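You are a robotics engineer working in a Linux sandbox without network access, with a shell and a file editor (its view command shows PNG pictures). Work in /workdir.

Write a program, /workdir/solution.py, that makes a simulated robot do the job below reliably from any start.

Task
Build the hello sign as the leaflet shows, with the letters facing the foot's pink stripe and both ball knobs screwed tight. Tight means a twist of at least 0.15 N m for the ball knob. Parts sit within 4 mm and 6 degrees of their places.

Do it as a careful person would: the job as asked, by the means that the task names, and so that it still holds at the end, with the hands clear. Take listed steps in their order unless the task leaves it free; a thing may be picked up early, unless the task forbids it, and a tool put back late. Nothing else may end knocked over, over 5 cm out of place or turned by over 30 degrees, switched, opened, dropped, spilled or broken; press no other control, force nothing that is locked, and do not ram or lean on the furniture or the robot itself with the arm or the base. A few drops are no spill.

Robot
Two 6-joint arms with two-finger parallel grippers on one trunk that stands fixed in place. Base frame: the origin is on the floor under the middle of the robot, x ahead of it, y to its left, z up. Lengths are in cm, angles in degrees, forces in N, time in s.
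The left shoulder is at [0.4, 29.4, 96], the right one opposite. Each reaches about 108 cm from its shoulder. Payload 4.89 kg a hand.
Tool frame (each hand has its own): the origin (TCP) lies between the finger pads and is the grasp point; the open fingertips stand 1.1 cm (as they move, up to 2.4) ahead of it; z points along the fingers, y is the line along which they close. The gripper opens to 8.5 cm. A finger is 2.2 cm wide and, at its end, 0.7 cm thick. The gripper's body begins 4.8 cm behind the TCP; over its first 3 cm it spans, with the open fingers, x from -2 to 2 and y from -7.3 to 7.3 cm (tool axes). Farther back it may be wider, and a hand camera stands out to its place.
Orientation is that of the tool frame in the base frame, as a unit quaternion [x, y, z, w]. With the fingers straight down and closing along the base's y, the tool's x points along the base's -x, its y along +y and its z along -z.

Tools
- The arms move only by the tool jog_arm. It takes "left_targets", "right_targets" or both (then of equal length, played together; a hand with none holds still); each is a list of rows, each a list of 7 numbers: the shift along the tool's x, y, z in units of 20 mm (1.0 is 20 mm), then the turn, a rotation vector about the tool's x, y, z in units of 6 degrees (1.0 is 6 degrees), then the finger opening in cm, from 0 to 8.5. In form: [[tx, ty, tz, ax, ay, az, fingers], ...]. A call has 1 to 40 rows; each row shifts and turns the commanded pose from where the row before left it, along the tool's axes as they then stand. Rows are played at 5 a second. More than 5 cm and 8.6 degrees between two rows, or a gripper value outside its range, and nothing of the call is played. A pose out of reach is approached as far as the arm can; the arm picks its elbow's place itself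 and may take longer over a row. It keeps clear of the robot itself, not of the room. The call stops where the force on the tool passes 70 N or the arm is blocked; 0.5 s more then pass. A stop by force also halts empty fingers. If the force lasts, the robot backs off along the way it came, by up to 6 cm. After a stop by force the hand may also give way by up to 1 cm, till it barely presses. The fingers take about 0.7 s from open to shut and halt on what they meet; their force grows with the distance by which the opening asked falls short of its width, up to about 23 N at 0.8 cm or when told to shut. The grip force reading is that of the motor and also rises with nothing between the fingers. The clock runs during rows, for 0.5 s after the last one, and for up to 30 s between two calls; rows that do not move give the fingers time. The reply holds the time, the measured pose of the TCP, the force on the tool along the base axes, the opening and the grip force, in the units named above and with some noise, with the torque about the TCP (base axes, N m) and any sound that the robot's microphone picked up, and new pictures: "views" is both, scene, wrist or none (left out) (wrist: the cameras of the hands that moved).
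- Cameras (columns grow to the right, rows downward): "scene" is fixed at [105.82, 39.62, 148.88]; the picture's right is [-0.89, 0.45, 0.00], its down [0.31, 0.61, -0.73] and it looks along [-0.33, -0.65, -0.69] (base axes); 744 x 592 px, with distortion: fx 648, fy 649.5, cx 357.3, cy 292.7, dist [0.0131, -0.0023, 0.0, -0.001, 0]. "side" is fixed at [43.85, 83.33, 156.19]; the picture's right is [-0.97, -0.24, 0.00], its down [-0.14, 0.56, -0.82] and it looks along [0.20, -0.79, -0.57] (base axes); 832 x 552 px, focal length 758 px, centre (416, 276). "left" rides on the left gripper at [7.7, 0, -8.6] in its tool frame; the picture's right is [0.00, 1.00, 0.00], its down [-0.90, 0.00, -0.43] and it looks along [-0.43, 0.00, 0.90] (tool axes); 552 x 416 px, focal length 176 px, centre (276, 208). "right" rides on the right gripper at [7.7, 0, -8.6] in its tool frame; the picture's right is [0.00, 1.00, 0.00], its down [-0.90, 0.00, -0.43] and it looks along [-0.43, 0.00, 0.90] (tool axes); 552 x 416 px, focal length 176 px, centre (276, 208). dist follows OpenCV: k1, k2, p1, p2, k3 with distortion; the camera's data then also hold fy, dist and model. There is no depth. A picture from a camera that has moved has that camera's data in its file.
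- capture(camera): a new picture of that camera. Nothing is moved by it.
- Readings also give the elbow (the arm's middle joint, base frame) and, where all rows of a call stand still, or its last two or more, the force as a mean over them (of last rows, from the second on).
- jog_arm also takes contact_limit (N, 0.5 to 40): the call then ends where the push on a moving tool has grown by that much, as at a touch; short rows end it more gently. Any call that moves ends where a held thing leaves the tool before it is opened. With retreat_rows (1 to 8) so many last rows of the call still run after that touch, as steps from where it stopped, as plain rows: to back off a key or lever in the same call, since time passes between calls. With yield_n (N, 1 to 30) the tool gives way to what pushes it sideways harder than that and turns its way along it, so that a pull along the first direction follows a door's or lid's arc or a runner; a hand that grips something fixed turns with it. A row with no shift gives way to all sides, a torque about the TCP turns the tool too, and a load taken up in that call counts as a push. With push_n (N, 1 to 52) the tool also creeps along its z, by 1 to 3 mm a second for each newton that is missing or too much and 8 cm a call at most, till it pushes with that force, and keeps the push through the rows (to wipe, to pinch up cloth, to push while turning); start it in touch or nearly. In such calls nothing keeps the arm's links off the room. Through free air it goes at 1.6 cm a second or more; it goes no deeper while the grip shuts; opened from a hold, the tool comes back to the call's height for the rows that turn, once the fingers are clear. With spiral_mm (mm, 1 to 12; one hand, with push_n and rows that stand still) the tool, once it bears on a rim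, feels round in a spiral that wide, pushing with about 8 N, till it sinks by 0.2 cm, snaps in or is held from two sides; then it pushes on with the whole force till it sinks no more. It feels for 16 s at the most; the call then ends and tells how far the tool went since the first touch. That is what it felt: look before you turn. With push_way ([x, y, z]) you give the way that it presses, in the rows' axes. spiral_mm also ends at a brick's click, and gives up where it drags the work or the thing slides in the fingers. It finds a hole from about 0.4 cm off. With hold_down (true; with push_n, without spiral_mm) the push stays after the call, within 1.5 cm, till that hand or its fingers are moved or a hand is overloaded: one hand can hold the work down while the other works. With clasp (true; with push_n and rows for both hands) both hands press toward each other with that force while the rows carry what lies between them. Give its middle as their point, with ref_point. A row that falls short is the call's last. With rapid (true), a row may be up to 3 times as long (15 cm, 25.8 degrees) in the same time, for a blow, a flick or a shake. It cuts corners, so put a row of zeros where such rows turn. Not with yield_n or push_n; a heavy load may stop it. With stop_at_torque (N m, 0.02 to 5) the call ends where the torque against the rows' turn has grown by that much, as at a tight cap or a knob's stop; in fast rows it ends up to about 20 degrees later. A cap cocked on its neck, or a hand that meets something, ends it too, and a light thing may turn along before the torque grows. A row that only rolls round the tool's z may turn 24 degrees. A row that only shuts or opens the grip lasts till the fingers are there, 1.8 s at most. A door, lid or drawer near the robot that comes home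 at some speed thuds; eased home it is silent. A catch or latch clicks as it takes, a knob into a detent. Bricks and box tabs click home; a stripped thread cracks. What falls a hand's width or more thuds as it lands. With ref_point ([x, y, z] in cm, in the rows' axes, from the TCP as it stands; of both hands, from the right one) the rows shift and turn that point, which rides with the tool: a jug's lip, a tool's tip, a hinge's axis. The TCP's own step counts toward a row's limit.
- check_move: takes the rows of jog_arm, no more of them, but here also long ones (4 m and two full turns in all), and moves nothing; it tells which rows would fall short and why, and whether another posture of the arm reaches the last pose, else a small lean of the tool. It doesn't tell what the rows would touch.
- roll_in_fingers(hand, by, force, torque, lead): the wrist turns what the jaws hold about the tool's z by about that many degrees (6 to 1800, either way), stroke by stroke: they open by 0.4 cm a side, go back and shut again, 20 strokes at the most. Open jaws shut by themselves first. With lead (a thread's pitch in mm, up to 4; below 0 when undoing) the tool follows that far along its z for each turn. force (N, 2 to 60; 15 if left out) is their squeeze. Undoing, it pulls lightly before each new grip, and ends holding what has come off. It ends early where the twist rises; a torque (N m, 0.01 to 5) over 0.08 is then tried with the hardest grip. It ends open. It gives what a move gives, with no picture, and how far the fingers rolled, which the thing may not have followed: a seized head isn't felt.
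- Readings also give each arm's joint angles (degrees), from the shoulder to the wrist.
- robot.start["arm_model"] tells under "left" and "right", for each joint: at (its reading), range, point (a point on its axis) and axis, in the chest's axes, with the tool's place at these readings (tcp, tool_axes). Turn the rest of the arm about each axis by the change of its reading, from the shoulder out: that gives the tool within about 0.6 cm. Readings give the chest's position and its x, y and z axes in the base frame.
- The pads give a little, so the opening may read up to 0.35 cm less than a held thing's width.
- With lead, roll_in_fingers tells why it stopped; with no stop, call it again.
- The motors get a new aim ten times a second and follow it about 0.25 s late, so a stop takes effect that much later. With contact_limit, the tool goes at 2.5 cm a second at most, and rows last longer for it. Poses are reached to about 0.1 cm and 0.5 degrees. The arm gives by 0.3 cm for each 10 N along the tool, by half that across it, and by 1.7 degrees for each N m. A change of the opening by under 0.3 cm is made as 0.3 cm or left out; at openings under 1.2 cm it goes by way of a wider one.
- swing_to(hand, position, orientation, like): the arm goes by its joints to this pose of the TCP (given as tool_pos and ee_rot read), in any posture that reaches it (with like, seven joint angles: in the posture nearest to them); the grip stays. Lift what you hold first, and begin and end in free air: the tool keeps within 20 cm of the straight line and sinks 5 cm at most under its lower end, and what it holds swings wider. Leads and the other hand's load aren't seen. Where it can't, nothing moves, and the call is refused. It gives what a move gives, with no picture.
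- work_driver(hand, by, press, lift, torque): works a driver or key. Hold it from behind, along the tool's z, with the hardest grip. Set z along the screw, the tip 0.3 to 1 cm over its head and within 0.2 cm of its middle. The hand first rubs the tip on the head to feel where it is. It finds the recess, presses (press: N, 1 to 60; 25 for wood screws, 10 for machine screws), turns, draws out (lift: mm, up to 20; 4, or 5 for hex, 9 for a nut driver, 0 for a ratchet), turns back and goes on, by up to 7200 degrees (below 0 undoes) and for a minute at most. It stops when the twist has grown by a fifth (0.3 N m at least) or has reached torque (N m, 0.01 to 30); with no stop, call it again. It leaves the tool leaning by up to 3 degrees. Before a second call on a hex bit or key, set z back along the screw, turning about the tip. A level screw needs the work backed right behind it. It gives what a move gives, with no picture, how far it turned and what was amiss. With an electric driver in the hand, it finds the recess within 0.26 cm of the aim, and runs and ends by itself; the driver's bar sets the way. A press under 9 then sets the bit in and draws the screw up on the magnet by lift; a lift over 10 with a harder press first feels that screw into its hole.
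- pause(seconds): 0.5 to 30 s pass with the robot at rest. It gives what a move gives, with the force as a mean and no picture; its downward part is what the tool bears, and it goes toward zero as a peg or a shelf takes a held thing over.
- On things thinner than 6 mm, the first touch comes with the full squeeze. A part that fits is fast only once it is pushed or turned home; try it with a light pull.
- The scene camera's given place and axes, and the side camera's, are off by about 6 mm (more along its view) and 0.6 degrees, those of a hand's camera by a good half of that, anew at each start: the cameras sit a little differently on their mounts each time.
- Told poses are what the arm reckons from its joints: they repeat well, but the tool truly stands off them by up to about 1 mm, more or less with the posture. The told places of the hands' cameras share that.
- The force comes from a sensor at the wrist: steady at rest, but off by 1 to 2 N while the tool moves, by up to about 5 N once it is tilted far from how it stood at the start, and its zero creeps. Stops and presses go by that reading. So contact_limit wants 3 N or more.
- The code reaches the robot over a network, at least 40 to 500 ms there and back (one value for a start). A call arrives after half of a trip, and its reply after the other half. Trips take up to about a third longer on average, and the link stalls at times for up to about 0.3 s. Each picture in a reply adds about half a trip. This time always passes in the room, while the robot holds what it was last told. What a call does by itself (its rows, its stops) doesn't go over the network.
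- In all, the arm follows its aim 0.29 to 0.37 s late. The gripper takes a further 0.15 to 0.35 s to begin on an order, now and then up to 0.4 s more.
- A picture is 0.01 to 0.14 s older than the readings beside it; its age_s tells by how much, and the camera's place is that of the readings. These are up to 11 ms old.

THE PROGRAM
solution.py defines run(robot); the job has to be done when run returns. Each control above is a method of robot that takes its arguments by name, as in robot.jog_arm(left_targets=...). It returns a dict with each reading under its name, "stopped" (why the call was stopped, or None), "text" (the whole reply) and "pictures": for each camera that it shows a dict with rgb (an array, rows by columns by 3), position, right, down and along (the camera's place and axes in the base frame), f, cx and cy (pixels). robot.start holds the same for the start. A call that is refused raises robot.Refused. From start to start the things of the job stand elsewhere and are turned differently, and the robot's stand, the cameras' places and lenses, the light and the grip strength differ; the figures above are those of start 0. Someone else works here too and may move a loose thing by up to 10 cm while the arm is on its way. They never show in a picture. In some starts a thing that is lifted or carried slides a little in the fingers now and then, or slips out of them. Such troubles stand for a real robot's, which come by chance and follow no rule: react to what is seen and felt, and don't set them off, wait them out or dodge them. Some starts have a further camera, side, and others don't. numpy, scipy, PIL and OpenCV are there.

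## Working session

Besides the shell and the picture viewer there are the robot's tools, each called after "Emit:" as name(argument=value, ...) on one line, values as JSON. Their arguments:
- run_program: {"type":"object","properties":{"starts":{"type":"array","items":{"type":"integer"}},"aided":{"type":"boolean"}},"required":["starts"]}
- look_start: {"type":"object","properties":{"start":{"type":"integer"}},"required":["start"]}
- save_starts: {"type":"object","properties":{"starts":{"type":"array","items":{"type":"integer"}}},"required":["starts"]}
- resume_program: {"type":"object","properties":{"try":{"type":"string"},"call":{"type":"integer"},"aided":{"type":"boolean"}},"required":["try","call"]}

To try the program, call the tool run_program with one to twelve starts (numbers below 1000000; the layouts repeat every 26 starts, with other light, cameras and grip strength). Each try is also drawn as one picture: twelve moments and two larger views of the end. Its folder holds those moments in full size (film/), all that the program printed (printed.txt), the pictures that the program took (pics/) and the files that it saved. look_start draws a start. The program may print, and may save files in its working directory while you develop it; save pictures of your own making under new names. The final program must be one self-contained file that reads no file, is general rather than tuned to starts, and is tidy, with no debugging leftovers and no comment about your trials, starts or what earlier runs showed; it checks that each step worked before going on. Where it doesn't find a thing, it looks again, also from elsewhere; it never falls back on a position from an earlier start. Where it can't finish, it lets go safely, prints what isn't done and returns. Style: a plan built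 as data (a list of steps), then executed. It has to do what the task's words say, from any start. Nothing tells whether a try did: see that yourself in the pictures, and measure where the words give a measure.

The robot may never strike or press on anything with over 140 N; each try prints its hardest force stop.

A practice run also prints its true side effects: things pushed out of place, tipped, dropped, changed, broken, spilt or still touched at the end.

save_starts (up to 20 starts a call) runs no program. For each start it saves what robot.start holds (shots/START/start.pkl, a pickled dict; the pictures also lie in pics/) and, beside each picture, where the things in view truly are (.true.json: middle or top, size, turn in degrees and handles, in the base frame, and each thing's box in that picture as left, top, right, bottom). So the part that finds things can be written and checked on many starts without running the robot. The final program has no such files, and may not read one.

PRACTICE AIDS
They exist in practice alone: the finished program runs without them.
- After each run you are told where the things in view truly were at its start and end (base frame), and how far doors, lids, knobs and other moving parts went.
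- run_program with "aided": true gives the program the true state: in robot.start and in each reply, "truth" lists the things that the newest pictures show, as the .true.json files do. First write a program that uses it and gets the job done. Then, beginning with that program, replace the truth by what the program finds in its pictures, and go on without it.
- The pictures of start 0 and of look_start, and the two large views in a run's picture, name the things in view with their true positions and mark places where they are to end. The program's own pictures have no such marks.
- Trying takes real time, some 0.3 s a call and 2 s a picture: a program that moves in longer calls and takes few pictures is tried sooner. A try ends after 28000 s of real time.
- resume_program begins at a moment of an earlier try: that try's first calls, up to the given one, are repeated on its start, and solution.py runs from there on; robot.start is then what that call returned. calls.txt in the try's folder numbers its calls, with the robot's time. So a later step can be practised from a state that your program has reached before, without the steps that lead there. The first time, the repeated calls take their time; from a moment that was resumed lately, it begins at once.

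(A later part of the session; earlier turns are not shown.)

```bash
cd /workdir && wc -l dev/*.py && cat dev/a_geom.py dev/b_arm.py
```

```text
   180 dev/a_geom.py
    96 dev/b_arm.py
   229 dev/c_kit.py
   220 dev/d_plan.py
    83 dev/e_arm.py
   344 dev/f_see.py
   132 dev/g_bench.py
   135 dev/h_eyes.py
   295 dev/i_build.py
    24 dev/x1.py
    15 dev/x10.py
    38 dev/x2.py
    26 dev/x3.py
    19 dev/x4.py
    27 dev/x5.py
    18 dev/x6.py
    13 dev/x7.py
     9 dev/x8.py
     5 dev/x9.py
    60 dev/x_base.py
    99 dev/x_lab.py
    28 dev/x_truth.py
  2095 total
"""Builds the HELLO sign.

Lengths are in cm and angles in degrees. A pose is a 4 x 4 matrix in the base frame.
"""
import functools
import itertools
from dataclasses import astuple, dataclass, field

import cv2
import numpy as np
from scipy.spatial import ConvexHull
from scipy.spatial.transform import Rotation


# ---------------------------------------------------------------- geometry

X, Y, Z = np.eye(3)


def unit(v):
    v = np.asarray(v, float)
    return v / np.maximum(np.linalg.norm(v, axis=-1, keepdims=True), 1e-12)


def pose(place=(0, 0, 0), axes=None):
    place = np.asarray(place, float)
    axes = np.eye(3) if axes is None else np.asarray(axes, float)
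    out = np.zeros(np.broadcast_shapes(place.shape[:-1], axes.shape[:-2]) + (4, 4))
    out[..., :3, :3], out[..., :3, 3], out[..., 3, 3] = axes, place, 1
    return out


def shift(x=0.0, y=0.0, z=0.0):
    return pose(np.stack(np.broadcast_arrays(x, y, z), -1))


def turn(axis, degrees):
    vectors = np.radians(np.asarray(degrees, float))[..., None] * unit(axis)
    axes = Rotation.from_rotvec(vectors.reshape(-1, 3)).as_matrix()
    return pose(axes=axes.reshape(vectors.shape + (3,)))


def aimed(place, z, y):
    """The pose at a place whose z is as given and whose y is as near as can be to the one given."""
    z = unit(z)
    x = unit(np.cross(y, z))
    return pose(place, np.stack(np.broadcast_arrays(x, np.cross(z, x), z), -1))


def inverse(frame):
    axes = np.swapaxes(frame[..., :3, :3], -1, -2)
    return pose(-(axes @ frame[..., :3, 3:])[..., 0], axes)


def carry(frame, points):
    return np.asarray(points, float) @ np.swapaxes(frame[..., :3, :3], -1, -2) + frame[..., None, :3, 3]


def twisted(frame, twist):
    """The frame shifted and turned along its own axes by six numbers (cm, radians)."""
    return frame @ pose(twist[:3], Rotation.from_rotvec(twist[3:]).as_matrix())


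def twist_between(a, b):
    step = inverse(a) @ b
    return np.r_[step[:3, 3], Rotation.from_matrix(step[:3, :3]).as_rotvec()]


def apart(a, b):
    """Distance (cm) and angle (degrees) between two poses."""
    twist = twist_between(a, b)
    return np.linalg.norm(twist[:3]), np.degrees(np.linalg.norm(twist[3:]))


def between(a, b, count):
    """Poses along the straight way from a (left out) to b."""
    share = np.arange(1, count + 1)[:, None] / count
    twist = twist_between(a, b)
    return a @ pose(share * twist[:3], Rotation.from_rotvec(share * twist[3:]).as_matrix())


def heading(direction):
    return np.degrees(np.arctan2(direction[1], direction[0]))


def grid(xs, ys, z=0.0):
    return np.stack(np.broadcast_arrays(np.asarray(xs, float)[:, None], ys, z), -1)


@dataclass
class Boxes:
    """Oriented boxes: their poses and half sizes."""
    frames: np.ndarray
    halves: np.ndarray

    @staticmethod
    def spanning(*spans):
        """Upright boxes, each given as (x0, x1, y0, y1, z0, z1)."""
        spans = np.array(spans, float).reshape(-1, 3, 2)
        return Boxes(pose(spans.mean(2)), np.abs(spans[..., 1] - spans[..., 0]) / 2)

    @staticmethod
    def joined(groups):
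        groups = [Boxes.spanning(), *groups]
        return Boxes(np.concatenate([g.frames for g in groups]), np.concatenate([g.halves for g in groups]))

    def at(self, frame):
        return Boxes(frame @ self.frames, self.halves)

    def grown(self, by):
        return Boxes(self.frames, np.maximum(self.halves + by, 1e-3))

    def only(self, which):
        return Boxes(self.frames[which], self.halves[which])

    def corners(self):
        signs = np.array(list(itertools.product((-1, 1), repeat=3)))
        return carry(self.frames, self.halves[:, None] * signs).reshape(-1, 3)

    def local(self, points):
        axes = self.frames[:, :3, :3]
        offsets = np.einsum("kij,ki->kj", axes, self.frames[:, :3, 3])
        flat = points.reshape(-1, 3) @ axes.transpose(1, 0, 2).reshape(3, -1)
        return flat.reshape(points.shape[:-1] + offsets.shape) - offsets

    def distances(self, points):
        """Distance from each point to each box; 0 inside."""
        beyond = np.maximum(np.abs(self.local(points)) - self.halves, 0)
        return np.sqrt(np.einsum("...i,...i->...", beyond, beyond))

    def hide(self, eye, points):
        """Which of a list of points have a box between them and the eye."""
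        rays, starts = points - eye, self.local(eye)
        along = unit(rays) @ (self.frames[:, :3, 3] - eye).T
        n, k = np.nonzero(along * np.abs(along) > (starts ** 2).sum(1) - (self.halves ** 2).sum(1))
        way = np.einsum("nij,ni->nj", self.frames[k, :3, :3], rays[n])
        way = np.where(np.abs(way) < 1e-9, 1e-9, way)
        middle, spread = -starts[k] / way, self.halves[k] / np.abs(way)
        enter, leave = (middle - spread).max(1), (middle + spread).min(1)
        return np.bincount(n[(enter < leave) & (enter < 1) & (leave > 0)], minlength=len(points)) > 0


NOTHING = Boxes.spanning()


def separation(frames_a, halves_a, frames_b, halves_b):
    """The widest gap between paired boxes along any separating axis; negative where they overlap."""
    back = np.swapaxes(frames_a[:, :3, :3], 1, 2)
    axes = back @ frames_b[:, :3, :3]
    offset = (back @ (frames_b[:, :3, 3:] - frames_a[:, :3, 3:]))[..., 0]
    size = np.abs(axes)
    gap_a = np.abs(offset) - halves_a - np.einsum("nij,nj->ni", size, halves_b)
    gap_b = np.abs(np.einsum("nij,ni->nj", axes, offset)) - halves_b - np.einsum("nij,ni->nj", size, halves_a)
    one, two = [1, 2, 0], [2, 0, 1]
    across = (np.abs(offset[:, two, None] * axes[:, one] - offset[:, one, None] * axes[:, two])
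              - halves_a[:, one, None] * size[:, two] - halves_a[:, two, None] * size[:, one]
              - halves_b[:, None, one] * size[:, :, two] - halves_b[:, None, two] * size[:, :, one])
    length = np.sqrt(np.maximum(1 - axes ** 2, 1e-12))
    gap_c = np.where(length > 0.05, across / length, -np.inf)
    return np.maximum(np.maximum(gap_a.max(1), gap_b.max(1)), gap_c.max((1, 2)))


def clearance(frames, halves, obstacles, enough):
    """For each of many sets of boxes, how far it stays from the obstacles, up to `enough`."""
    halves = np.broadcast_to(halves, frames.shape[:2] + (3,))
    result = np.full(len(frames), float(enough))
    if not frames.size or not len(obstacles.frames):
        return result
    centres, radii = frames[..., :3, 3], np.linalg.norm(halves, axis=-1)
    middle = centres.mean(1)
    extent = (np.linalg.norm(centres - middle[:, None], axis=-1) + radii).max(1)
    sets, others = np.nonzero(obstacles.distances(middle) < extent[:, None] + enough)
    for first in range(0, len(sets), 20000):
        n, k = sets[first:first + 20000], others[first:first + 20000]
        local = (centres[n] - obstacles.frames[k, None, :3, 3]) @ obstacles.frames[k, :3, :3]
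        beyond = np.maximum(np.abs(local) - obstacles.halves[k, None], 0)
        pair, m = np.nonzero(np.einsum("...i,...i->...", beyond, beyond) < (radii[n] + enough) ** 2)
        n, k = n[pair], k[pair]
        np.minimum.at(result, n, separation(frames[n, m], halves[n, m], obstacles.frames[k], obstacles.halves[k]))
    return result


# ---------------------------------------------------------------- the robot's build

UPPER_ARM, FOREARM, WRIST_ASIDE, WRIST_ON, HAND_LENGTH = 42.5, 39.2, 13.4, 10.0, 24.2
JOINT_LOW = np.array([-165, -90, 11, -60, 18, -173.5])
JOINT_HIGH = np.array([165, 105, 158, 268, 162, 173.5])
JOINT_SWEEP = np.radians([85, 85, 55, 30, 27, 12])
TOOL_AT_ZERO = pose(axes=[[-1, 0, 0], [0, 0, 1], [0, 1, 0]])
CAMERA_IN_TOOL = aimed((7.7, 0, -8.6), (-0.43, 0, 0.903), (-0.903, 0, -0.43))
WIDEST = 8.5
ARM_BALLS = [np.array(balls, float) for balls in (
    [(0, 13.8, z, 7.5) for z in (-27, -18, -9, 0)] + [(0, 7, 0, 7.0), (0, 0.7, 0, 7.0)],
    [(0, 0.7, z, 6.8) for z in (-31, -25, -19, -14, -9, -4.5, 0)] + [(0, 8, 0, 4.7)],
    [(x, 0, 0, 4.7) for x in (-12, -8, -4)],
    [(0, 0, z, 4.5) for z in (-26.3, -22, -18, -15)])]
ARM_RADII = np.concatenate(ARM_BALLS)[:, 3]
FOREARM_BALLS = slice(0, 14)
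HAND_MARGINS = np.array([0.1] * 2 + [0.15] * 2 + [0.3] * 9)[:, None]


class Linkage:
    """One arm's kinematics, elbow up and wrist outward. The left arm is the right one's mirror image."""

    def __init__(self, side, start):
        self.side = side
        self.base = np.add(start["chest position"], start["arm_model"][side]["point"][0])
        hand = 1 if side == "right" else -1
        self.mirror = pose(self.base, np.diag([1, hand, 1]))
        self.unmirror = np.diag([1.0, hand, 1, 1])

    def links(self, joints):
        """The frames of the turret, the elbow, the forearm's end and the wrist, and the tool's pose."""
        q = np.moveaxis(np.asarray(joints, float), -1, 0)
        turret = self.mirror @ turn(Z, q[0])
        elbow = turret @ turn(Y, q[1]) @ shift(z=UPPER_ARM)
        end = elbow @ turn(Y, q[2]) @ shift(z=FOREARM)
        wrist = end @ turn(Y, -q[3]) @ shift(WRIST_ON, WRIST_ASIDE)
        tool = wrist @ turn(X, -q[4]) @ turn(Y, q[5]) @ TOOL_AT_ZERO @ shift(z=HAND_LENGTH) @ self.unmirror
        return turret, elbow, end, wrist, tool

    def tool(self, joints):
        return self.links(joints)[-1]

    def solve(self, tools):
        """Joint angles for tool poses, and whether each pose is within reach."""
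        local = inverse(self.mirror) @ tools @ self.unmirror
        wrist = local[..., :3, 3] - HAND_LENGTH * local[..., :3, 2]
        out = np.sqrt(np.maximum(wrist[..., 0] ** 2 + wrist[..., 1] ** 2 - WRIST_ASIDE ** 2, 1e-9))
        swing = np.arctan2(wrist[..., 1], wrist[..., 0]) - np.arctan2(WRIST_ASIDE, out)
        m = turn(Z, -np.degrees(swing)) @ local @ inverse(TOOL_AT_ZERO)
        pitch = np.arctan2(-m[..., 0, 1], -m[..., 2, 1])
        bend = np.arccos(np.clip(m[..., 1, 1], -1, 1))
        roll = np.arctan2(-m[..., 1, 0], m[..., 1, 2])
        far, high = out - WRIST_ON * np.cos(pitch), wrist[..., 2] + WRIST_ON * np.sin(pitch)
        cosine = (far ** 2 + high ** 2 - UPPER_ARM ** 2 - FOREARM ** 2) / (2 * UPPER_ARM * FOREARM)
        elbow = np.arccos(np.clip(cosine, -1, 1))
        shoulder = np.arctan2(far, high) - np.arctan2(FOREARM * np.sin(elbow), UPPER_ARM + FOREARM * np.cos(elbow))
        joints = np.degrees(np.stack([swing, shoulder, elbow, shoulder + elbow - pitch, bend, roll], -1))
        joints[..., 3] = (joints[..., 3] + 76) % 360 - 76
        return joints, ((joints >= JOINT_LOW) & (joints <= JOINT_HIGH)).all(-1)

    def balls(self, links):
        """The middles of the balls that stand for the arm."""
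        return np.concatenate([carry(frame, balls[:, :3]) for frame, balls in zip(links[1:], ARM_BALLS)], -2)

    def boxes(self, joints, gap):
        """The whole arm and its hand as boxes."""
        links = self.links(joints)
        turret, elbow = links[0][:3, 3], links[1][:3, 3]
        upper_arm = np.linspace(turret, elbow, 6) + 13.8 * links[0][:3, 1]
        middles, radii = np.vstack([self.balls(links), upper_arm]), np.r_[ARM_RADII, [6.5] * 6]
        return Boxes.joined([Boxes(pose(middles), np.outer(radii, [0.9] * 3)),
                             hand_shape(round(float(gap), 1)).grown(0.1).at(links[-1])])


def fingertip(gap):
    """How far the fingertips stand ahead of the TCP at an opening."""
    return np.sqrt(5.7 ** 2 - (np.asarray(gap) / 2 - 0.55) ** 2) - 3.27


@functools.lru_cache(None)
def hand_shape(gap):
    """The hand as boxes in the tool frame; the pads come first."""
    tip, inner = float(fingertip(gap)), gap / 2
    spans = [(1.1, 0.7, 3.75, 0.0), (0.8, 1.25, 4.2, 0.7), (1.4, 3.1, 5.4, 3.8)]
    fingers = Boxes.spanning(*[(-x, x, side * inner, side * (inner + y), tip - back, tip - front)
                               for x, y, back, front in spans for side in (-1, 1)])
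    ends = np.array([(0, inner + 2.5, tip - 5), (0, min(5.9 + 0.15 * gap, 6.6), -6.2 - 0.29 * gap)])
    ends = np.array([ends * (1, -1, 1), ends])
    along = ends[:, 1] - ends[:, 0]
    levers = Boxes(aimed(ends.mean(1), along, X), np.tile([0.6, 1.4, np.linalg.norm(along[0]) / 2 + 0.5], (2, 1)))
    body = Boxes.spanning((-1.95, 1.95, -inner - 1.6, inner + 1.6, -6.5, tip - 4.1), (-2, 2, -6.4, 6.4, -9.7, -6.0),
                          (-3.75, 3.75, -3.9, 3.9, -14, -7.9), (-5.6, -3, -1.8, 1.8, -12, -8),
                          (3.7, 9.9, -1.3, 1.3, -12.4, -8.1))
    return Boxes.joined([fingers, levers, body])
```

```bash
cd /workdir && cat dev/c_kit.py dev/d_plan.py
```

```text
# ---------------------------------------------------------------- the kit

HUES = {  # how a colour differs from the table's: direction and its spread, least and most strength
    "table": (0, 999, -1, 0.14), "white": (-135, 45, 0.13, 0.75), "pale": (80, 45, 0.1, 0.55), "brown": (35, 30, 0.22, 1.15),
    "gold": (76, 19, 0.36, 9), "orange": (25, 19, 0.62, 9), "pink": (-37, 20, 0.38, 1.8), "red": (-10, 16, 0.75, 9),
    "teal": (-172, 19, 0.65, 9), "blue": (-130, 20, 0.5, 9), "purple": (-78, 21, 0.45, 9), "green": (160, 40, 0.2, 1.3)}
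COLOURS = [*HUES, "bright", "dark"]


def slab(*span):
    return Boxes.spanning(span).corners()


def rings(place, *levels):
    """Points on circles round an upright line, each given by its height and radius."""
    return np.vstack([place + Z * z + 1.01 * radius * turn(Z, np.arange(0, 360, 22.5))[:, :3, 0] for z, radius in levels])


class Look:
    """What a thing looks like: convex patches, each of one colour. The first one's is the thing's own."""

    def __init__(self, *patches):
        self.colour = COLOURS.index(patches[0][0])
        self.colours = np.array([COLOURS.index(colour) for colour, _ in patches])
        self.middles = np.array([points.mean(0) for _, points in patches])
        hulls = [ConvexHull(points) for _, points in patches]
        planes = [np.unique(hull.equations.round(5), axis=0) for hull in hulls]
        self.planes, self.firsts = np.vstack(planes), np.cumsum([0, *map(len, planes)])[:-1]
        samples = []
        for number, hull in enumerate(hulls):
            for face, corner in zip(*np.nonzero(hull.neighbors > np.arange(hull.nsimplex)[:, None])):
                normals = hull.equations[[face, hull.neighbors[face, corner]], :3]
                a, b = hull.points[np.delete(hull.simplices[face], corner)]
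                count = int(min(np.linalg.norm(b - a) / 0.3, 40)) + 1
                if normals[0] @ normals[1] < 0.9999 and np.linalg.norm(b - a) > 0.06:
                    samples += [(a + (b - a) * (n + 0.5) / count, (b - a) / count, normals, number) for n in range(count)]
        self.points, self.steps, self.normals, self.patches = map(np.array, zip(*samples))

    def outline(self, eye):
        """The samples that lie on the patches' outlines as seen from a place, and that the thing itself leaves free."""
        front = np.einsum("nki,ni->nk", self.normals, eye - self.points) > 0
        rim = np.flatnonzero(front[:, 0] != front[:, 1])
        slope = (self.points[rim] - eye) @ self.planes[:, :3].T
        share = -(self.planes @ (*eye, 1) + 0.004) / np.where(slope == 0, 1e-9, slope)
        enter = np.maximum.reduceat(np.where(slope < 0, share, -np.inf), self.firsts, 1)
        leave = np.minimum.reduceat(np.where(slope < 0, np.inf, share), self.firsts, 1)
        alike = self.colours[self.patches[rim], None] == self.colours
        return rim[~((enter < leave) & (leave > 0) & (alike | (enter < 1))).any(1)]


@dataclass
class Grasps:
    """Ways to hold a part: the tool's pose in the part's frame, the width held, and how little it is liked."""
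    tools: np.ndarray
    widths: np.ndarray
    costs: np.ndarray

    @staticmethod
    def joined(groups):
        return Grasps(*(np.concatenate(column) for column in zip(*map(astuple, groups))))


def pinches(points, across, width, inward, angles, beyond, cost=0.0):
    """Grasps that close along `across`, come along `inward` turned by each angle, and pass each point by `beyond`."""
    tools, costs = [], []
    for point, angle, side in itertools.product(points, angles, (1, -1)):
        way = turn(across, angle)[:3, :3] @ inward
        depth = beyond(angle) if callable(beyond) else beyond
        tools.append(aimed(point + way * (depth - fingertip(width)), way, side * across))
        costs.append(cost(angle) if callable(cost) else cost)
    return Grasps(np.array(tools), np.full(len(tools), width), np.array(costs, float))


def down_to(floor):
    """For slanted fingers, how far they may pass a point so that their lower corner ends `floor` beyond it."""
    return lambda angle: (floor - 1.1 * abs(np.sin(np.radians(angle)))) / max(np.cos(np.radians(angle)), 0.5)


def by_slant(per_degree, straight=0.0):
    return lambda angle: straight + per_degree * abs(angle)


@dataclass(eq=False)
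class Kind:
    """A sort of thing.

    `alike` are the turns that leave it the same, `twins` those that leave its outline the same; `rests` are the ways
    to set it down on the table, and `lies` the ways in which it may be found there.
    """
    name: str
    boxes: Boxes
    look: Look
    grasps: Grasps = None
    alike: np.ndarray = field(default_factory=lambda: np.eye(4)[None])
    twins: np.ndarray = field(default_factory=lambda: np.eye(4)[None])
    rests: tuple = ()
    lies: tuple = (np.eye(4),)

    def __post_init__(self):
        self.middle = self.boxes.frames[0, :3, 3]
        if self.grasps is not None:
            hands = [hand_shape(width + 0.2).at(tool) for tool, width in zip(self.grasps.tools, self.grasps.widths)]
            room = clearance(np.array([hand.frames for hand in hands]), np.array([hand.halves for hand in hands]),
                             self.boxes, 1)
            self.grasps = Grasps(*(column[room > 0.05] for column in astuple(self.grasps)))


SLANTS = (-60, -45, -30, -15, 0, 15, 30, 45, 60)
ANY_TURN = turn(Z, np.arange(0, 360, 15))
HALF_TURN = turn(Z, [0, 180])
FLIPS = np.concatenate([HALF_TURN, turn(X, 180) @ HALF_TURN])
TABLE_TOP = 74.0

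TABLE = Kind("table", Boxes.spanning((0, 70, 0, 200, -5, 0)),
             Look(*[(colour, slab(0, 65, 0, 130, -0.01, 0)) for colour in ("table", "bright")]))

BOARD = turn(Y, 30)
LEAFLET = Kind("leaflet", Boxes.spanning((-0.2, 6, -21.2, 21.2, 0, 30.2)).at(BOARD),
               Look(("white", carry(BOARD, slab(0, 0.05, -21, 21, 0, 29.7)))))

FOOT = Kind(
    "foot", Boxes.spanning((-10, 10, -4, 4, 0, 4)),
    Look(("white", slab(-10, 10, -4, 4, 0, 4)), ("bright", slab(-10, 10, -4, 4, 3.99, 4.01)),
         ("pink", slab(-6, 6, -4.02, -4, 1.65, 2.35)),
         *[("dark", slab(x - 1.03, x + 1.03, -1.23, 1.23, 4.01, 4.02)) for x in (-4, 4)],
         *[("dark", rings((x, y, 0), (4.01, 0.34), (4.02, 0.34))) for x, y in ((-8, 2.1), (-8, -2.1), (8, 0))]),
    Grasps.joined([pinches([(x, 0, 2.6)], Y, 8.0, -Z, SLANTS[1:-1], 0.8, abs(x)) for x in (-1.5, 0, 1.5)]),
    twins=HALF_TURN)

BLOCK = Kind(
    "tulip block", Boxes.spanning((-10.8, 10.8, -2.5, 2.5, 0, 3.2)),
    Look(("pale", slab(-10.8, 10.8, -2.5, 2.5, 0, 3.2)), ("bright", slab(-10.8, 10.8, -2.5, 2.5, 3.19, 3.21))),
    alike=HALF_TURN)

HOLDER = Kind(
    "tile holder", Boxes.spanning((-11, 11, -4.4, 4.4, 0, 1.0), *[
        (x - 1.0, x + 1.0, y - 0.6, y + 0.6, 1.0, 2.3) for x in np.arange(-2, 3) * 4.6 for y in (-3.8, 3.8)]),
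    Look(("pale", slab(-11, 11, -4.4, 4.4, 0, 1.0)), ("bright", slab(-11, 11, -4.4, 4.4, 0.99, 1.01))),
    alike=HALF_TURN)

POST = Kind(
    "post", Boxes.spanning((-1, 1, -1.2, 1.2, 0, 22.5), (-0.6, -0.1, -0.25, 0.25, 22.5, 24.7)),
    Look(("brown", slab(-1, 1, -1.2, 1.2, 0, 22.5)), ("gold", rings((-0.35, 0, 0), (22.5, 0.26), (24.6, 0.26))),
         ("dark", slab(1, 1.01, -0.4, 0.4, 0, 22.5))),
    Grasps.joined(
        [pinches([(0, 0, z)], X, 2.0, side * Y, SLANTS, down_to(0.95), abs(z - 14) / 12)
         for z in (6, 10, 14, 17, 20) for side in (1, -1)]
        + [pinches([(0, 0, z)], Y, 2.4, side * X, SLANTS, down_to(0.75), abs(z - 14) / 12)
           for z in (10, 14, 19) for side in (1, -1)]
        + [pinches([(0, 0, 21.3)], Y, 2.4, -Z, (-30, -15, 0, 15, 30), 0.5)]),
    twins=shift(z=11.25) @ FLIPS @ shift(z=-11.25), rests=(shift(z=1.2) @ turn(X, 90) @ shift(z=-12),),
    lies=(shift(z=1.2) @ turn(X, 90) @ shift(z=-11.25), shift(z=1) @ turn(Y, 90) @ shift(z=-11.25)))

TILE_RESTS = (shift(z=1.9), shift(z=0.6) @ turn(X, -90))
TILE_GRASPS = Grasps.joined(
    [pinches([(0, -0.1, 0.6)], Y, 1.4, -Z, SLANTS, by_slant(-0.015, 1.0), by_slant(0.03)),
     pinches([(0, -0.1, -0.6)], Y, 1.4, Z, SLANTS, by_slant(-0.015, 1.0), 1.0),
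     pinches([(1.0, -0.1, 0)], Y, 1.4, -X, (-45, -30, 0, 30, 45), 0.7, 1.0),
     pinches([(-1.0, -0.1, 0)], Y, 1.4, X, (-45, -30, 0, 30, 45), 0.7, 1.0),
     pinches([(0, 0, 0)], X, 7.4, Y, SLANTS, down_to(0.45), 1.5),
     pinches([(0, 0, 0)], X, 7.4, -Y, SLANTS, down_to(0.45), 1.5),
     pinches([(0, 0, 0)], X, 7.4, -Z, (-15, 0, 15), 0.3, 1.5),
     pinches([(0, 0, 0)], Z, 3.8, Y, (-45, -30, 0, 30, 45), down_to(0.45), 1.0),
     pinches([(0, 0, 0)], Z, 3.8, -Y, (-45, -30, 0, 30, 45), down_to(0.45), 1.0)])


def tile(letter, colour, strokes, symmetric=False):
    """A letter tile; each stroke of its letter is given as (x0, x1, z0, z1)."""
    return Kind(
        f"letter {letter}", Boxes.spanning((-2.9, 2.9, -0.8, 0.6, -1.9, 1.9), (-3.7, 3.7, -0.33, 0.33, -1.9, 1.9)),
        Look((colour, slab(-2.9, 2.9, -0.6, 0.6, -1.9, 1.9)), (colour, slab(-3.7, 3.7, -0.33, 0.33, -1.9, 1.9)),
             *[("white", slab(x0, x1, -0.8, -0.6, z0, z1)) for x0, x1, z0, z1 in strokes]),
        TILE_GRASPS, twins=HALF_TURN if symmetric else FLIPS, rests=TILE_RESTS,
        lies=tuple(shift(z=z) @ rest for z in (0, 1) for rest in TILE_RESTS))


STEM, BASE = (-1.05, -0.45, -1.3, 1.3), (-1.05, 1.05, -1.3, -0.7)
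TILE_H = tile("H", "pink", [STEM, (0.45, 1.05, -1.3, 1.3), (-0.5, 0.5, -0.3, 0.3)], symmetric=True)
TILE_E = tile("E", "teal", [STEM, BASE, (-1.05, 1.05, 0.7, 1.3), (-0.5, 0.8, -0.3, 0.3)])
TILE_L = tile("L", "blue", [STEM, BASE])
TILE_O = tile("O", "orange", [(-1.1, -0.6, -0.8, 0.8), (0.6, 1.1, -0.8, 0.8), (-0.7, 0.7, 0.75, 1.25),
                              (-0.7, 0.7, -1.25, -0.75)], symmetric=True)

RAIL = Kind(
    "rail", Boxes.spanning((-6, 6, -1.3, 1.3, -0.6, 0.6)),
    Look(("brown", slab(-6, 6, -1.3, 1.3, -0.6, 0.6)), ("dark", slab(-0.62, 0.62, -0.5, 0.5, 0.6, 0.61)),
         *[("dark", rings((x, 0, 0), (0.6, 0.35), (0.61, 0.35))) for x in (-4.35, 4.35)]),
    Grasps.joined([pinches([(x, 0, 0)], Y, 2.6, -Z, SLANTS[1:-1], down_to(0.4), by_slant(0.02, abs(x) / 3))
                   for x in (-4.5, -2.5, 0, 2.5, 4.5)]),
    alike=HALF_TURN, rests=(shift(z=0.6),), lies=(shift(z=0.6), shift(z=1.3) @ turn(X, 90)))

KNOB_RESTS = (shift(z=1.35) @ turn(Y, -75), shift(z=1.9))
KNOB = Kind(
    "knob", Boxes.spanning((-1.1, 1.1, -1.1, 1.1, -1.1, 1.1), (-0.8, 0.8, -0.8, 0.8, -1.9, 0)),
    Look(("gold", rings(0, *[(1.35 * np.sin(a), 1.35 * np.cos(a)) for a in np.radians(np.arange(-60, 81, 20))])),
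         ("gold", rings(0, (-1.9, 0.9), (-0.9, 0.9)))),
    Grasps.joined([pinches([(0, 0, 0)], Y, 2.7, -Z, np.arange(0, 76, 12.5), 0.6)]
                  + [pinches([(0, 0, 0)], unit(Y + skew * Z), 2.7, unit(skew * Y - Z), (50, 75), 0.6, 0.8)
                     for skew in (-0.2, 0.2)]),
    alike=ANY_TURN, twins=turn(KNOB_RESTS[0][2, :3], np.arange(0, 360, 30)), rests=KNOB_RESTS, lies=KNOB_RESTS)

LOBE = np.vstack([carry(shift(0.8, 0, 3.5) @ turn(X, 90), rings(0, (-0.6, 1), (0.6, 1))), slab(0, 0.2, -0.6, 0.6, 1.3, 2)])
FLAT_HEART = shift(z=0.7) @ turn(X, 90) @ shift(z=-3)
HEART = Kind(
    "heart", Boxes.spanning((-1.8, 1.8, -0.6, 0.6, 1.1, 4.5), (-0.6, 0.6, -0.5, 0.5, 0, 1.1)),
    Look(("red", LOBE), ("red", LOBE * (-1, 1, 1)), ("red", slab(-1.1, 1.1, -0.8, 0.8, 1.1, 1.3))),
    Grasps.joined([pinches([(0, 0, 3.2)], Y, 1.2, -Z, SLANTS, 0.7, by_slant(0.02)),
                   pinches([(0, 0, 3.4)], X, 3.6, -Z, SLANTS, 0.7, 1.0)]),
    alike=HALF_TURN, rests=(FLAT_HEART,), lies=(shift(z=2.1), FLAT_HEART))


def tulip(name, colour, length):
    head = length - 1.2
    lying = shift(z=1.2) @ turn(Y, 90 - np.degrees(0.9 / head)) @ shift(z=-head)
    return Kind(
        f"{name} tulip", Boxes.spanning((-1.2, 1.2, -1.2, 1.2, head - 1.2, length), (-0.3, 0.3, -0.3, 0.3, 0, head)),
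        Look((colour, rings(Z * length, (-3.1, 0.35), (-2.35, 0.95), (-1.3, 1.05), (0, 0.85))),
             ("green", rings(0, (0, 0.3), (length - 3.1, 0.3)))),
        Grasps.joined([pinches([(0, 0, head - 3.9)], Y, 0.6, -Z, (-75, -60, -45, 45, 60, 75), 0.8),
                       pinches([(0, 0, head)], Y, 2.4, -Z, SLANTS, 0.8, 1.5),
                       pinches([(0, 0, head)], Y, 2.4, -Z, (45, 60), 0.2, 2.0)]),
        alike=ANY_TURN, rests=(lying,), lies=(shift(z=0.6), lying))


TULIPS = RED_TULIP, PURPLE_TULIP, YELLOW_TULIP = (
    tulip("red", "red", 15.4), tulip("purple", "purple", 12.9), tulip("yellow", "gold", 10.4))
PARTS = (POST, TILE_H, TILE_E, TILE_L, TILE_O, RAIL, KNOB, HEART, *TULIPS)


# ---------------------------------------------------------------- planning

PLAY = 1.2          # the fingers open this much wider than what they take
RUN_IN = 4.5        # length of the straight way in to a grasp and out of it
ROOMY = 1.5         # clearance that is kept in free travel
REGRASP = 6.0       # cost of setting a part down and taking it anew


@dataclass
class Stance:
    """A pose in which a part stands by itself, how far it has to rise to come free, and how far the hand may slant."""
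    pose: np.ndarray
    rise: float = 1.0
    cost: float = 0.0
    slant: float = 80.0


class Planner:
    def __init__(self, linkage):
        self.linkage = linkage
        self.random = np.random.default_rng(1)

    def slack(self, joints, gap, obstacles, load=None, enough=ROOMY):
        """How much room each posture leaves round the arm, the hand and what it holds, up to `enough`."""
        links = self.linkage.links(joints)
        tools, balls = links[-1], self.linkage.balls(links)
        hand = hand_shape(round(float(gap), 1)).grown(HAND_MARGINS)
        boxes = hand if load is None else Boxes.joined([hand, load])
        room = clearance(tools[:, None] @ boxes.frames, boxes.halves, obstacles, enough)
        room = np.minimum(room, (obstacles.distances(balls).min(-1) - ARM_RADII).min(-1) - 0.5)
        own = boxes.distances(carry(inverse(tools), balls[:, FOREARM_BALLS])).min(-1)
        return np.minimum(room, (own - ARM_RADII[FOREARM_BALLS]).min(-1) - 0.5)

    def strain(self, joints):
        """How awkward postures are: stretched out, or near a wrist's limit."""
        return (np.maximum(30 - joints[..., 2], 0) / 15 + np.maximum(np.abs(joints[..., 4] - 90) - 45, 0) / 25
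                + np.maximum(np.abs(joints[..., 5]) - 150, 0) / 20)

    def rate(self, tools, widths, openings, rise, obstacles):
        """The cost of having the hand at each pose: it comes in open, shuts and rises. Infinite where it cannot."""
        stops = np.array([tools, tools @ shift(z=-RUN_IN / 2), tools @ shift(z=-RUN_IN), shift(z=rise) @ tools])
        joints, reached = self.linkage.solve(stops)
        fine = reached.all(0) & (np.abs(joints - joints[0]).max((0, 2)) < 70)
        room = np.where(fine, ROOMY, -1.0)
        for stop, gaps in ((0, openings), (2, openings), (1, openings), (0, widths), (3, widths)):
            for gap in np.unique(gaps[room > 0]):
                some = np.flatnonzero((gaps == gap) & (room > 0))
                room[some] = np.minimum(room[some], self.slack(joints[stop, some], gap, obstacles, enough=1.0))
        slant = np.degrees(np.arccos(np.clip(-tools[:, 2, 2], -1, 1)))
        cost = self.strain(joints[0]) + (slant / 55) ** 2 + 1.5 * (1 - room) ** 2
        return np.where(room > 0, cost, np.inf)

    def path(self, start, goal, gap, obstacles, load=None, allowed=None):
        """Postures that lead from one to another clear of everything, or None. `allowed` vets the tool's poses."""
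        ends = np.array([start, goal])
        for roomy, growth, rounds in ((3.0, 0.12, 16), (1.6, 0.05, 30), (0.8, 0.01, 80)):
            spare = np.minimum(self.slack(ends, gap, obstacles, load, roomy), roomy) - 0.1

            def free(joints):
                away = np.linalg.norm((joints[:, None] - ends) * JOINT_SWEEP, axis=-1)
                needed = np.minimum((spare + growth * away).min(1), roomy - 0.1)
                fine = self.slack(joints, gap, obstacles, load, roomy) >= needed
                return fine if allowed is None else fine & allowed(self.linkage.tool(joints))

            way = self.connect(ends, free, rounds)
            if way is not None:
                return self.shortened(way, free)
        return None

    @staticmethod
    def advance(starts, goals, free, stride=1.0):
        """The share of each straight way that is free."""
        counts = (np.linalg.norm((goals - starts) * JOINT_SWEEP, axis=-1) / stride).astype(int) + 1
        done, going = np.zeros(len(starts), int), np.arange(len(starts))
        while len(going):
            steps = np.minimum(done[going, None] + np.arange(1, max(64 // len(going), 6) + 1), counts[going, None])
            joints = starts[going, None] + (steps / counts[going, None])[..., None] * (goals - starts)[going, None]
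            fine = np.logical_and.accumulate(free(joints.reshape(-1, 6)).reshape(steps.shape), 1)
            done[going] = np.maximum(done[going], (steps * fine).max(1))
            going = going[fine[:, -1] & (done[going] < counts[going])]
        return done / counts

    def connect(self, ends, free, rounds):
        """Grows a tree of free ways from each end till the two meet."""
        nodes, parents, sides = ends, np.array([-1, -1]), np.array([0, 1])

        def grow(side, targets):
            nonlocal nodes, parents, sides
            own = np.flatnonzero(sides == side)
            near = own[np.linalg.norm((nodes[own] - targets[:, None]) * JOINT_SWEEP, axis=-1).argmin(1)]
            share = self.advance(nodes[near], targets, free)
            kept = np.flatnonzero(share > 0)
            reached = nodes[near] + share[:, None] * (targets - nodes[near])
            nodes, parents = np.vstack([nodes, reached[kept]]), np.r_[parents, near[kept]]
            sides = np.r_[sides, np.full(len(kept), side)]
            return len(nodes) - len(kept) + np.arange(len(kept)), kept, share[kept]

        def lineage(node):
            return [] if node < 0 else [nodes[node], *lineage(parents[node])]

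        fresh = np.array([1])
        for number in range(rounds):
            side = number % 2
            if len(fresh):
                added, kept, share = grow(side, nodes[fresh])
                if (share == 1).any():
                    ways = [np.array(lineage(a)[:0:-1] + lineage(b))
                            for a, b in zip(added[share == 1], fresh[kept[share == 1]])]
                    way = min(ways, key=lambda w: np.linalg.norm(np.diff(w, axis=0) * JOINT_SWEEP, axis=-1).sum())
                    return way[::-1] if side else way
            fresh = grow(side, self.detours(nodes[sides == side], nodes[sides != side]))[0]
        return None

    def detours(self, near, far, count=20):
        """Random postures round and above some others, some of them part of the way to further ones."""
        near, far = self.random.choice(near, count), self.random.choice(far, count)
        tools = self.linkage.tool(near + np.clip(self.random.uniform(-1, 0.7, (count, 1)), 0, 1) * (far - near))
        spread = self.random.uniform(3, 16, (count, 1))
        step = spread * (self.random.uniform(0, 1, (count, 1)) * Z + self.random.normal(0, 0.4, (count, 3))
                         - self.random.uniform(0, 0.5, (count, 1)) * tools[:, :3, 2])
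        sway = Rotation.from_rotvec(spread / 70 * self.random.normal(0, 1, (count, 3))).as_matrix()
        joints, reached = self.linkage.solve(pose(step) @ tools @ pose(axes=sway))
        return np.vstack([joints[reached], far[:1]])

    def shortened(self, way, free):
        """Cuts the corners of a way where that is free."""
        for _ in range(2 if len(way) > 2 else 0):
            dense = np.vstack([np.linspace(a, b, 3, endpoint=False) for a, b in zip(way, way[1:])] + [way[-1:]])[::-1]
            kept = [0]
            while kept[-1] < len(dense) - 1:
                later = dense[kept[-1] + 1:]
                share = self.advance(np.broadcast_to(dense[kept[-1]], later.shape), later, free)
                kept.append(kept[-1] + 1 + np.flatnonzero(share == 1).max(initial=0))
            way = dense[kept]
        return way

    def prices(self, kind, stances, obstacles, wanted=None, leaning=False):
        """For each stance and grasp, the least cost over the part's like poses, and the pose that has it."""
        grasps = kind.grasps
        likes, extra = kind.alike, np.zeros(len(kind.alike))
        poses = np.array([stance.pose for stance in stances])[:, None] @ likes
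        if leaning:
            poses, extra = leant(kind, stances[0].pose)
        tools = poses[:, :, None] @ grasps.tools
        worth = -tools[..., 2, 2] > np.cos(np.radians(stances[0].slant))
        if wanted is not None:
            worth &= wanted
        stance, like, grasp = np.nonzero(worth)
        rises = np.array([s.rise for s in stances])[stance]
        openings = np.minimum(grasps.widths[grasp] + PLAY + extra[like], WIDEST)
        table = np.full(worth.shape, np.inf)
        table[worth] = (self.rate(tools[worth], grasps.widths[grasp], openings, rises, obstacles)
                        + 3 * extra[like] + np.array([s.cost for s in stances])[stance])
        best = table.argmin(1)
        return table.min(1), np.take_along_axis(poses, best[..., None, None], 1), extra[best]

    def moves(self, kind, start, goals, stopovers, now, then=None):
        """Next moves that lead a part to one of its goals among the obstacles of `now`, the best first.

        `stopovers` gives the stances where it may be set down on the way. With `then`, the part only goes to a
        stopover for now, and the last move is to be made among those obstacles.
        """
        placing, place_poses, _ = self.prices(kind, goals, then or now)
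        placing = placing + kind.grasps.costs
        finish, moves = placing.min(0), []
        if not np.isfinite(finish).any():
            return []
        if then is None:
            taking, take_poses, _ = self.prices(kind, [start], now, np.isfinite(finish))
            moves = [Move(taking[0, g] + finish[g], g, take_poses[0, g], 0.0, goals[k], place_poses[k, g], True)
                     for g, k in enumerate(placing.argmin(0)) if np.isfinite(taking[0, g] + finish[g])]
        if kind.rests and min((move.cost for move in moves), default=np.inf) > REGRASP:
            moves += self.moves_by_way_of(kind, start, stopovers(), finish, now, then)
        return sorted(moves, key=lambda move: move.cost)

    def moves_by_way_of(self, kind, start, stances, finish, now, then):
        if not stances:
            return []
        taking, take_poses, wider = (column[0] for column in self.prices(kind, [start], now, leaning=True))
        if not np.isfinite(taking).any():
            return []
        carrying = 0.3 * kind.grasps.costs
        setting, set_poses, _ = self.prices(kind, stances, now, np.isfinite(taking) | np.isfinite(finish))
        last = setting if then is None else self.prices(kind, stances, then, np.isfinite(finish))[0]
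        onward = (last + finish).min(1)
        if not np.isfinite(taking + setting + onward[:, None]).any():
            setting, set_poses, _ = self.prices(kind, stances, now)
            for _ in range(2):
                via = (setting + carrying + REGRASP + onward[:, None]).min(0)
                onward = np.minimum(onward, (setting + via).min(1))
        total = taking + carrying + setting + REGRASP + onward[:, None]
        return [Move(total[k, g], g, take_poses[g], wider[g], stances[k], set_poses[k, g], False)
                for k, g in zip(*np.unravel_index(np.argsort(total, axis=None)[:40], total.shape))
                if np.isfinite(total[k, g])]


@dataclass
class Move:
    """Taking a part with one grasp and setting it somewhere."""
    cost: float
    grasp: int
    source: np.ndarray
    wider: float
    stance: Stance
    target: np.ndarray
    last: bool


def leant(kind, lying):
    """Poses that a part takes on when leaning fingers shut on it, and how much wider they have to open for that."""
    poses, wider = list(lying @ kind.alike), [0.0] * len(kind.alike)
    if kind is POST and abs(lying[2, 2]) < 0.5:
        for angle in (-24, -16, -8, 8, 16, 24):
            rolled = lying @ turn(Z, angle)
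            upward = max((side * rolled[:3, axis] for axis in (0, 1) for side in (1, -1)), key=lambda way: way[2])
            poses.append(pose(upward * abs(angle) / 26) @ rolled)
            wider.append(round(abs(angle) / 50, 1))
    return np.array(poses)[None], np.array(wider)
```

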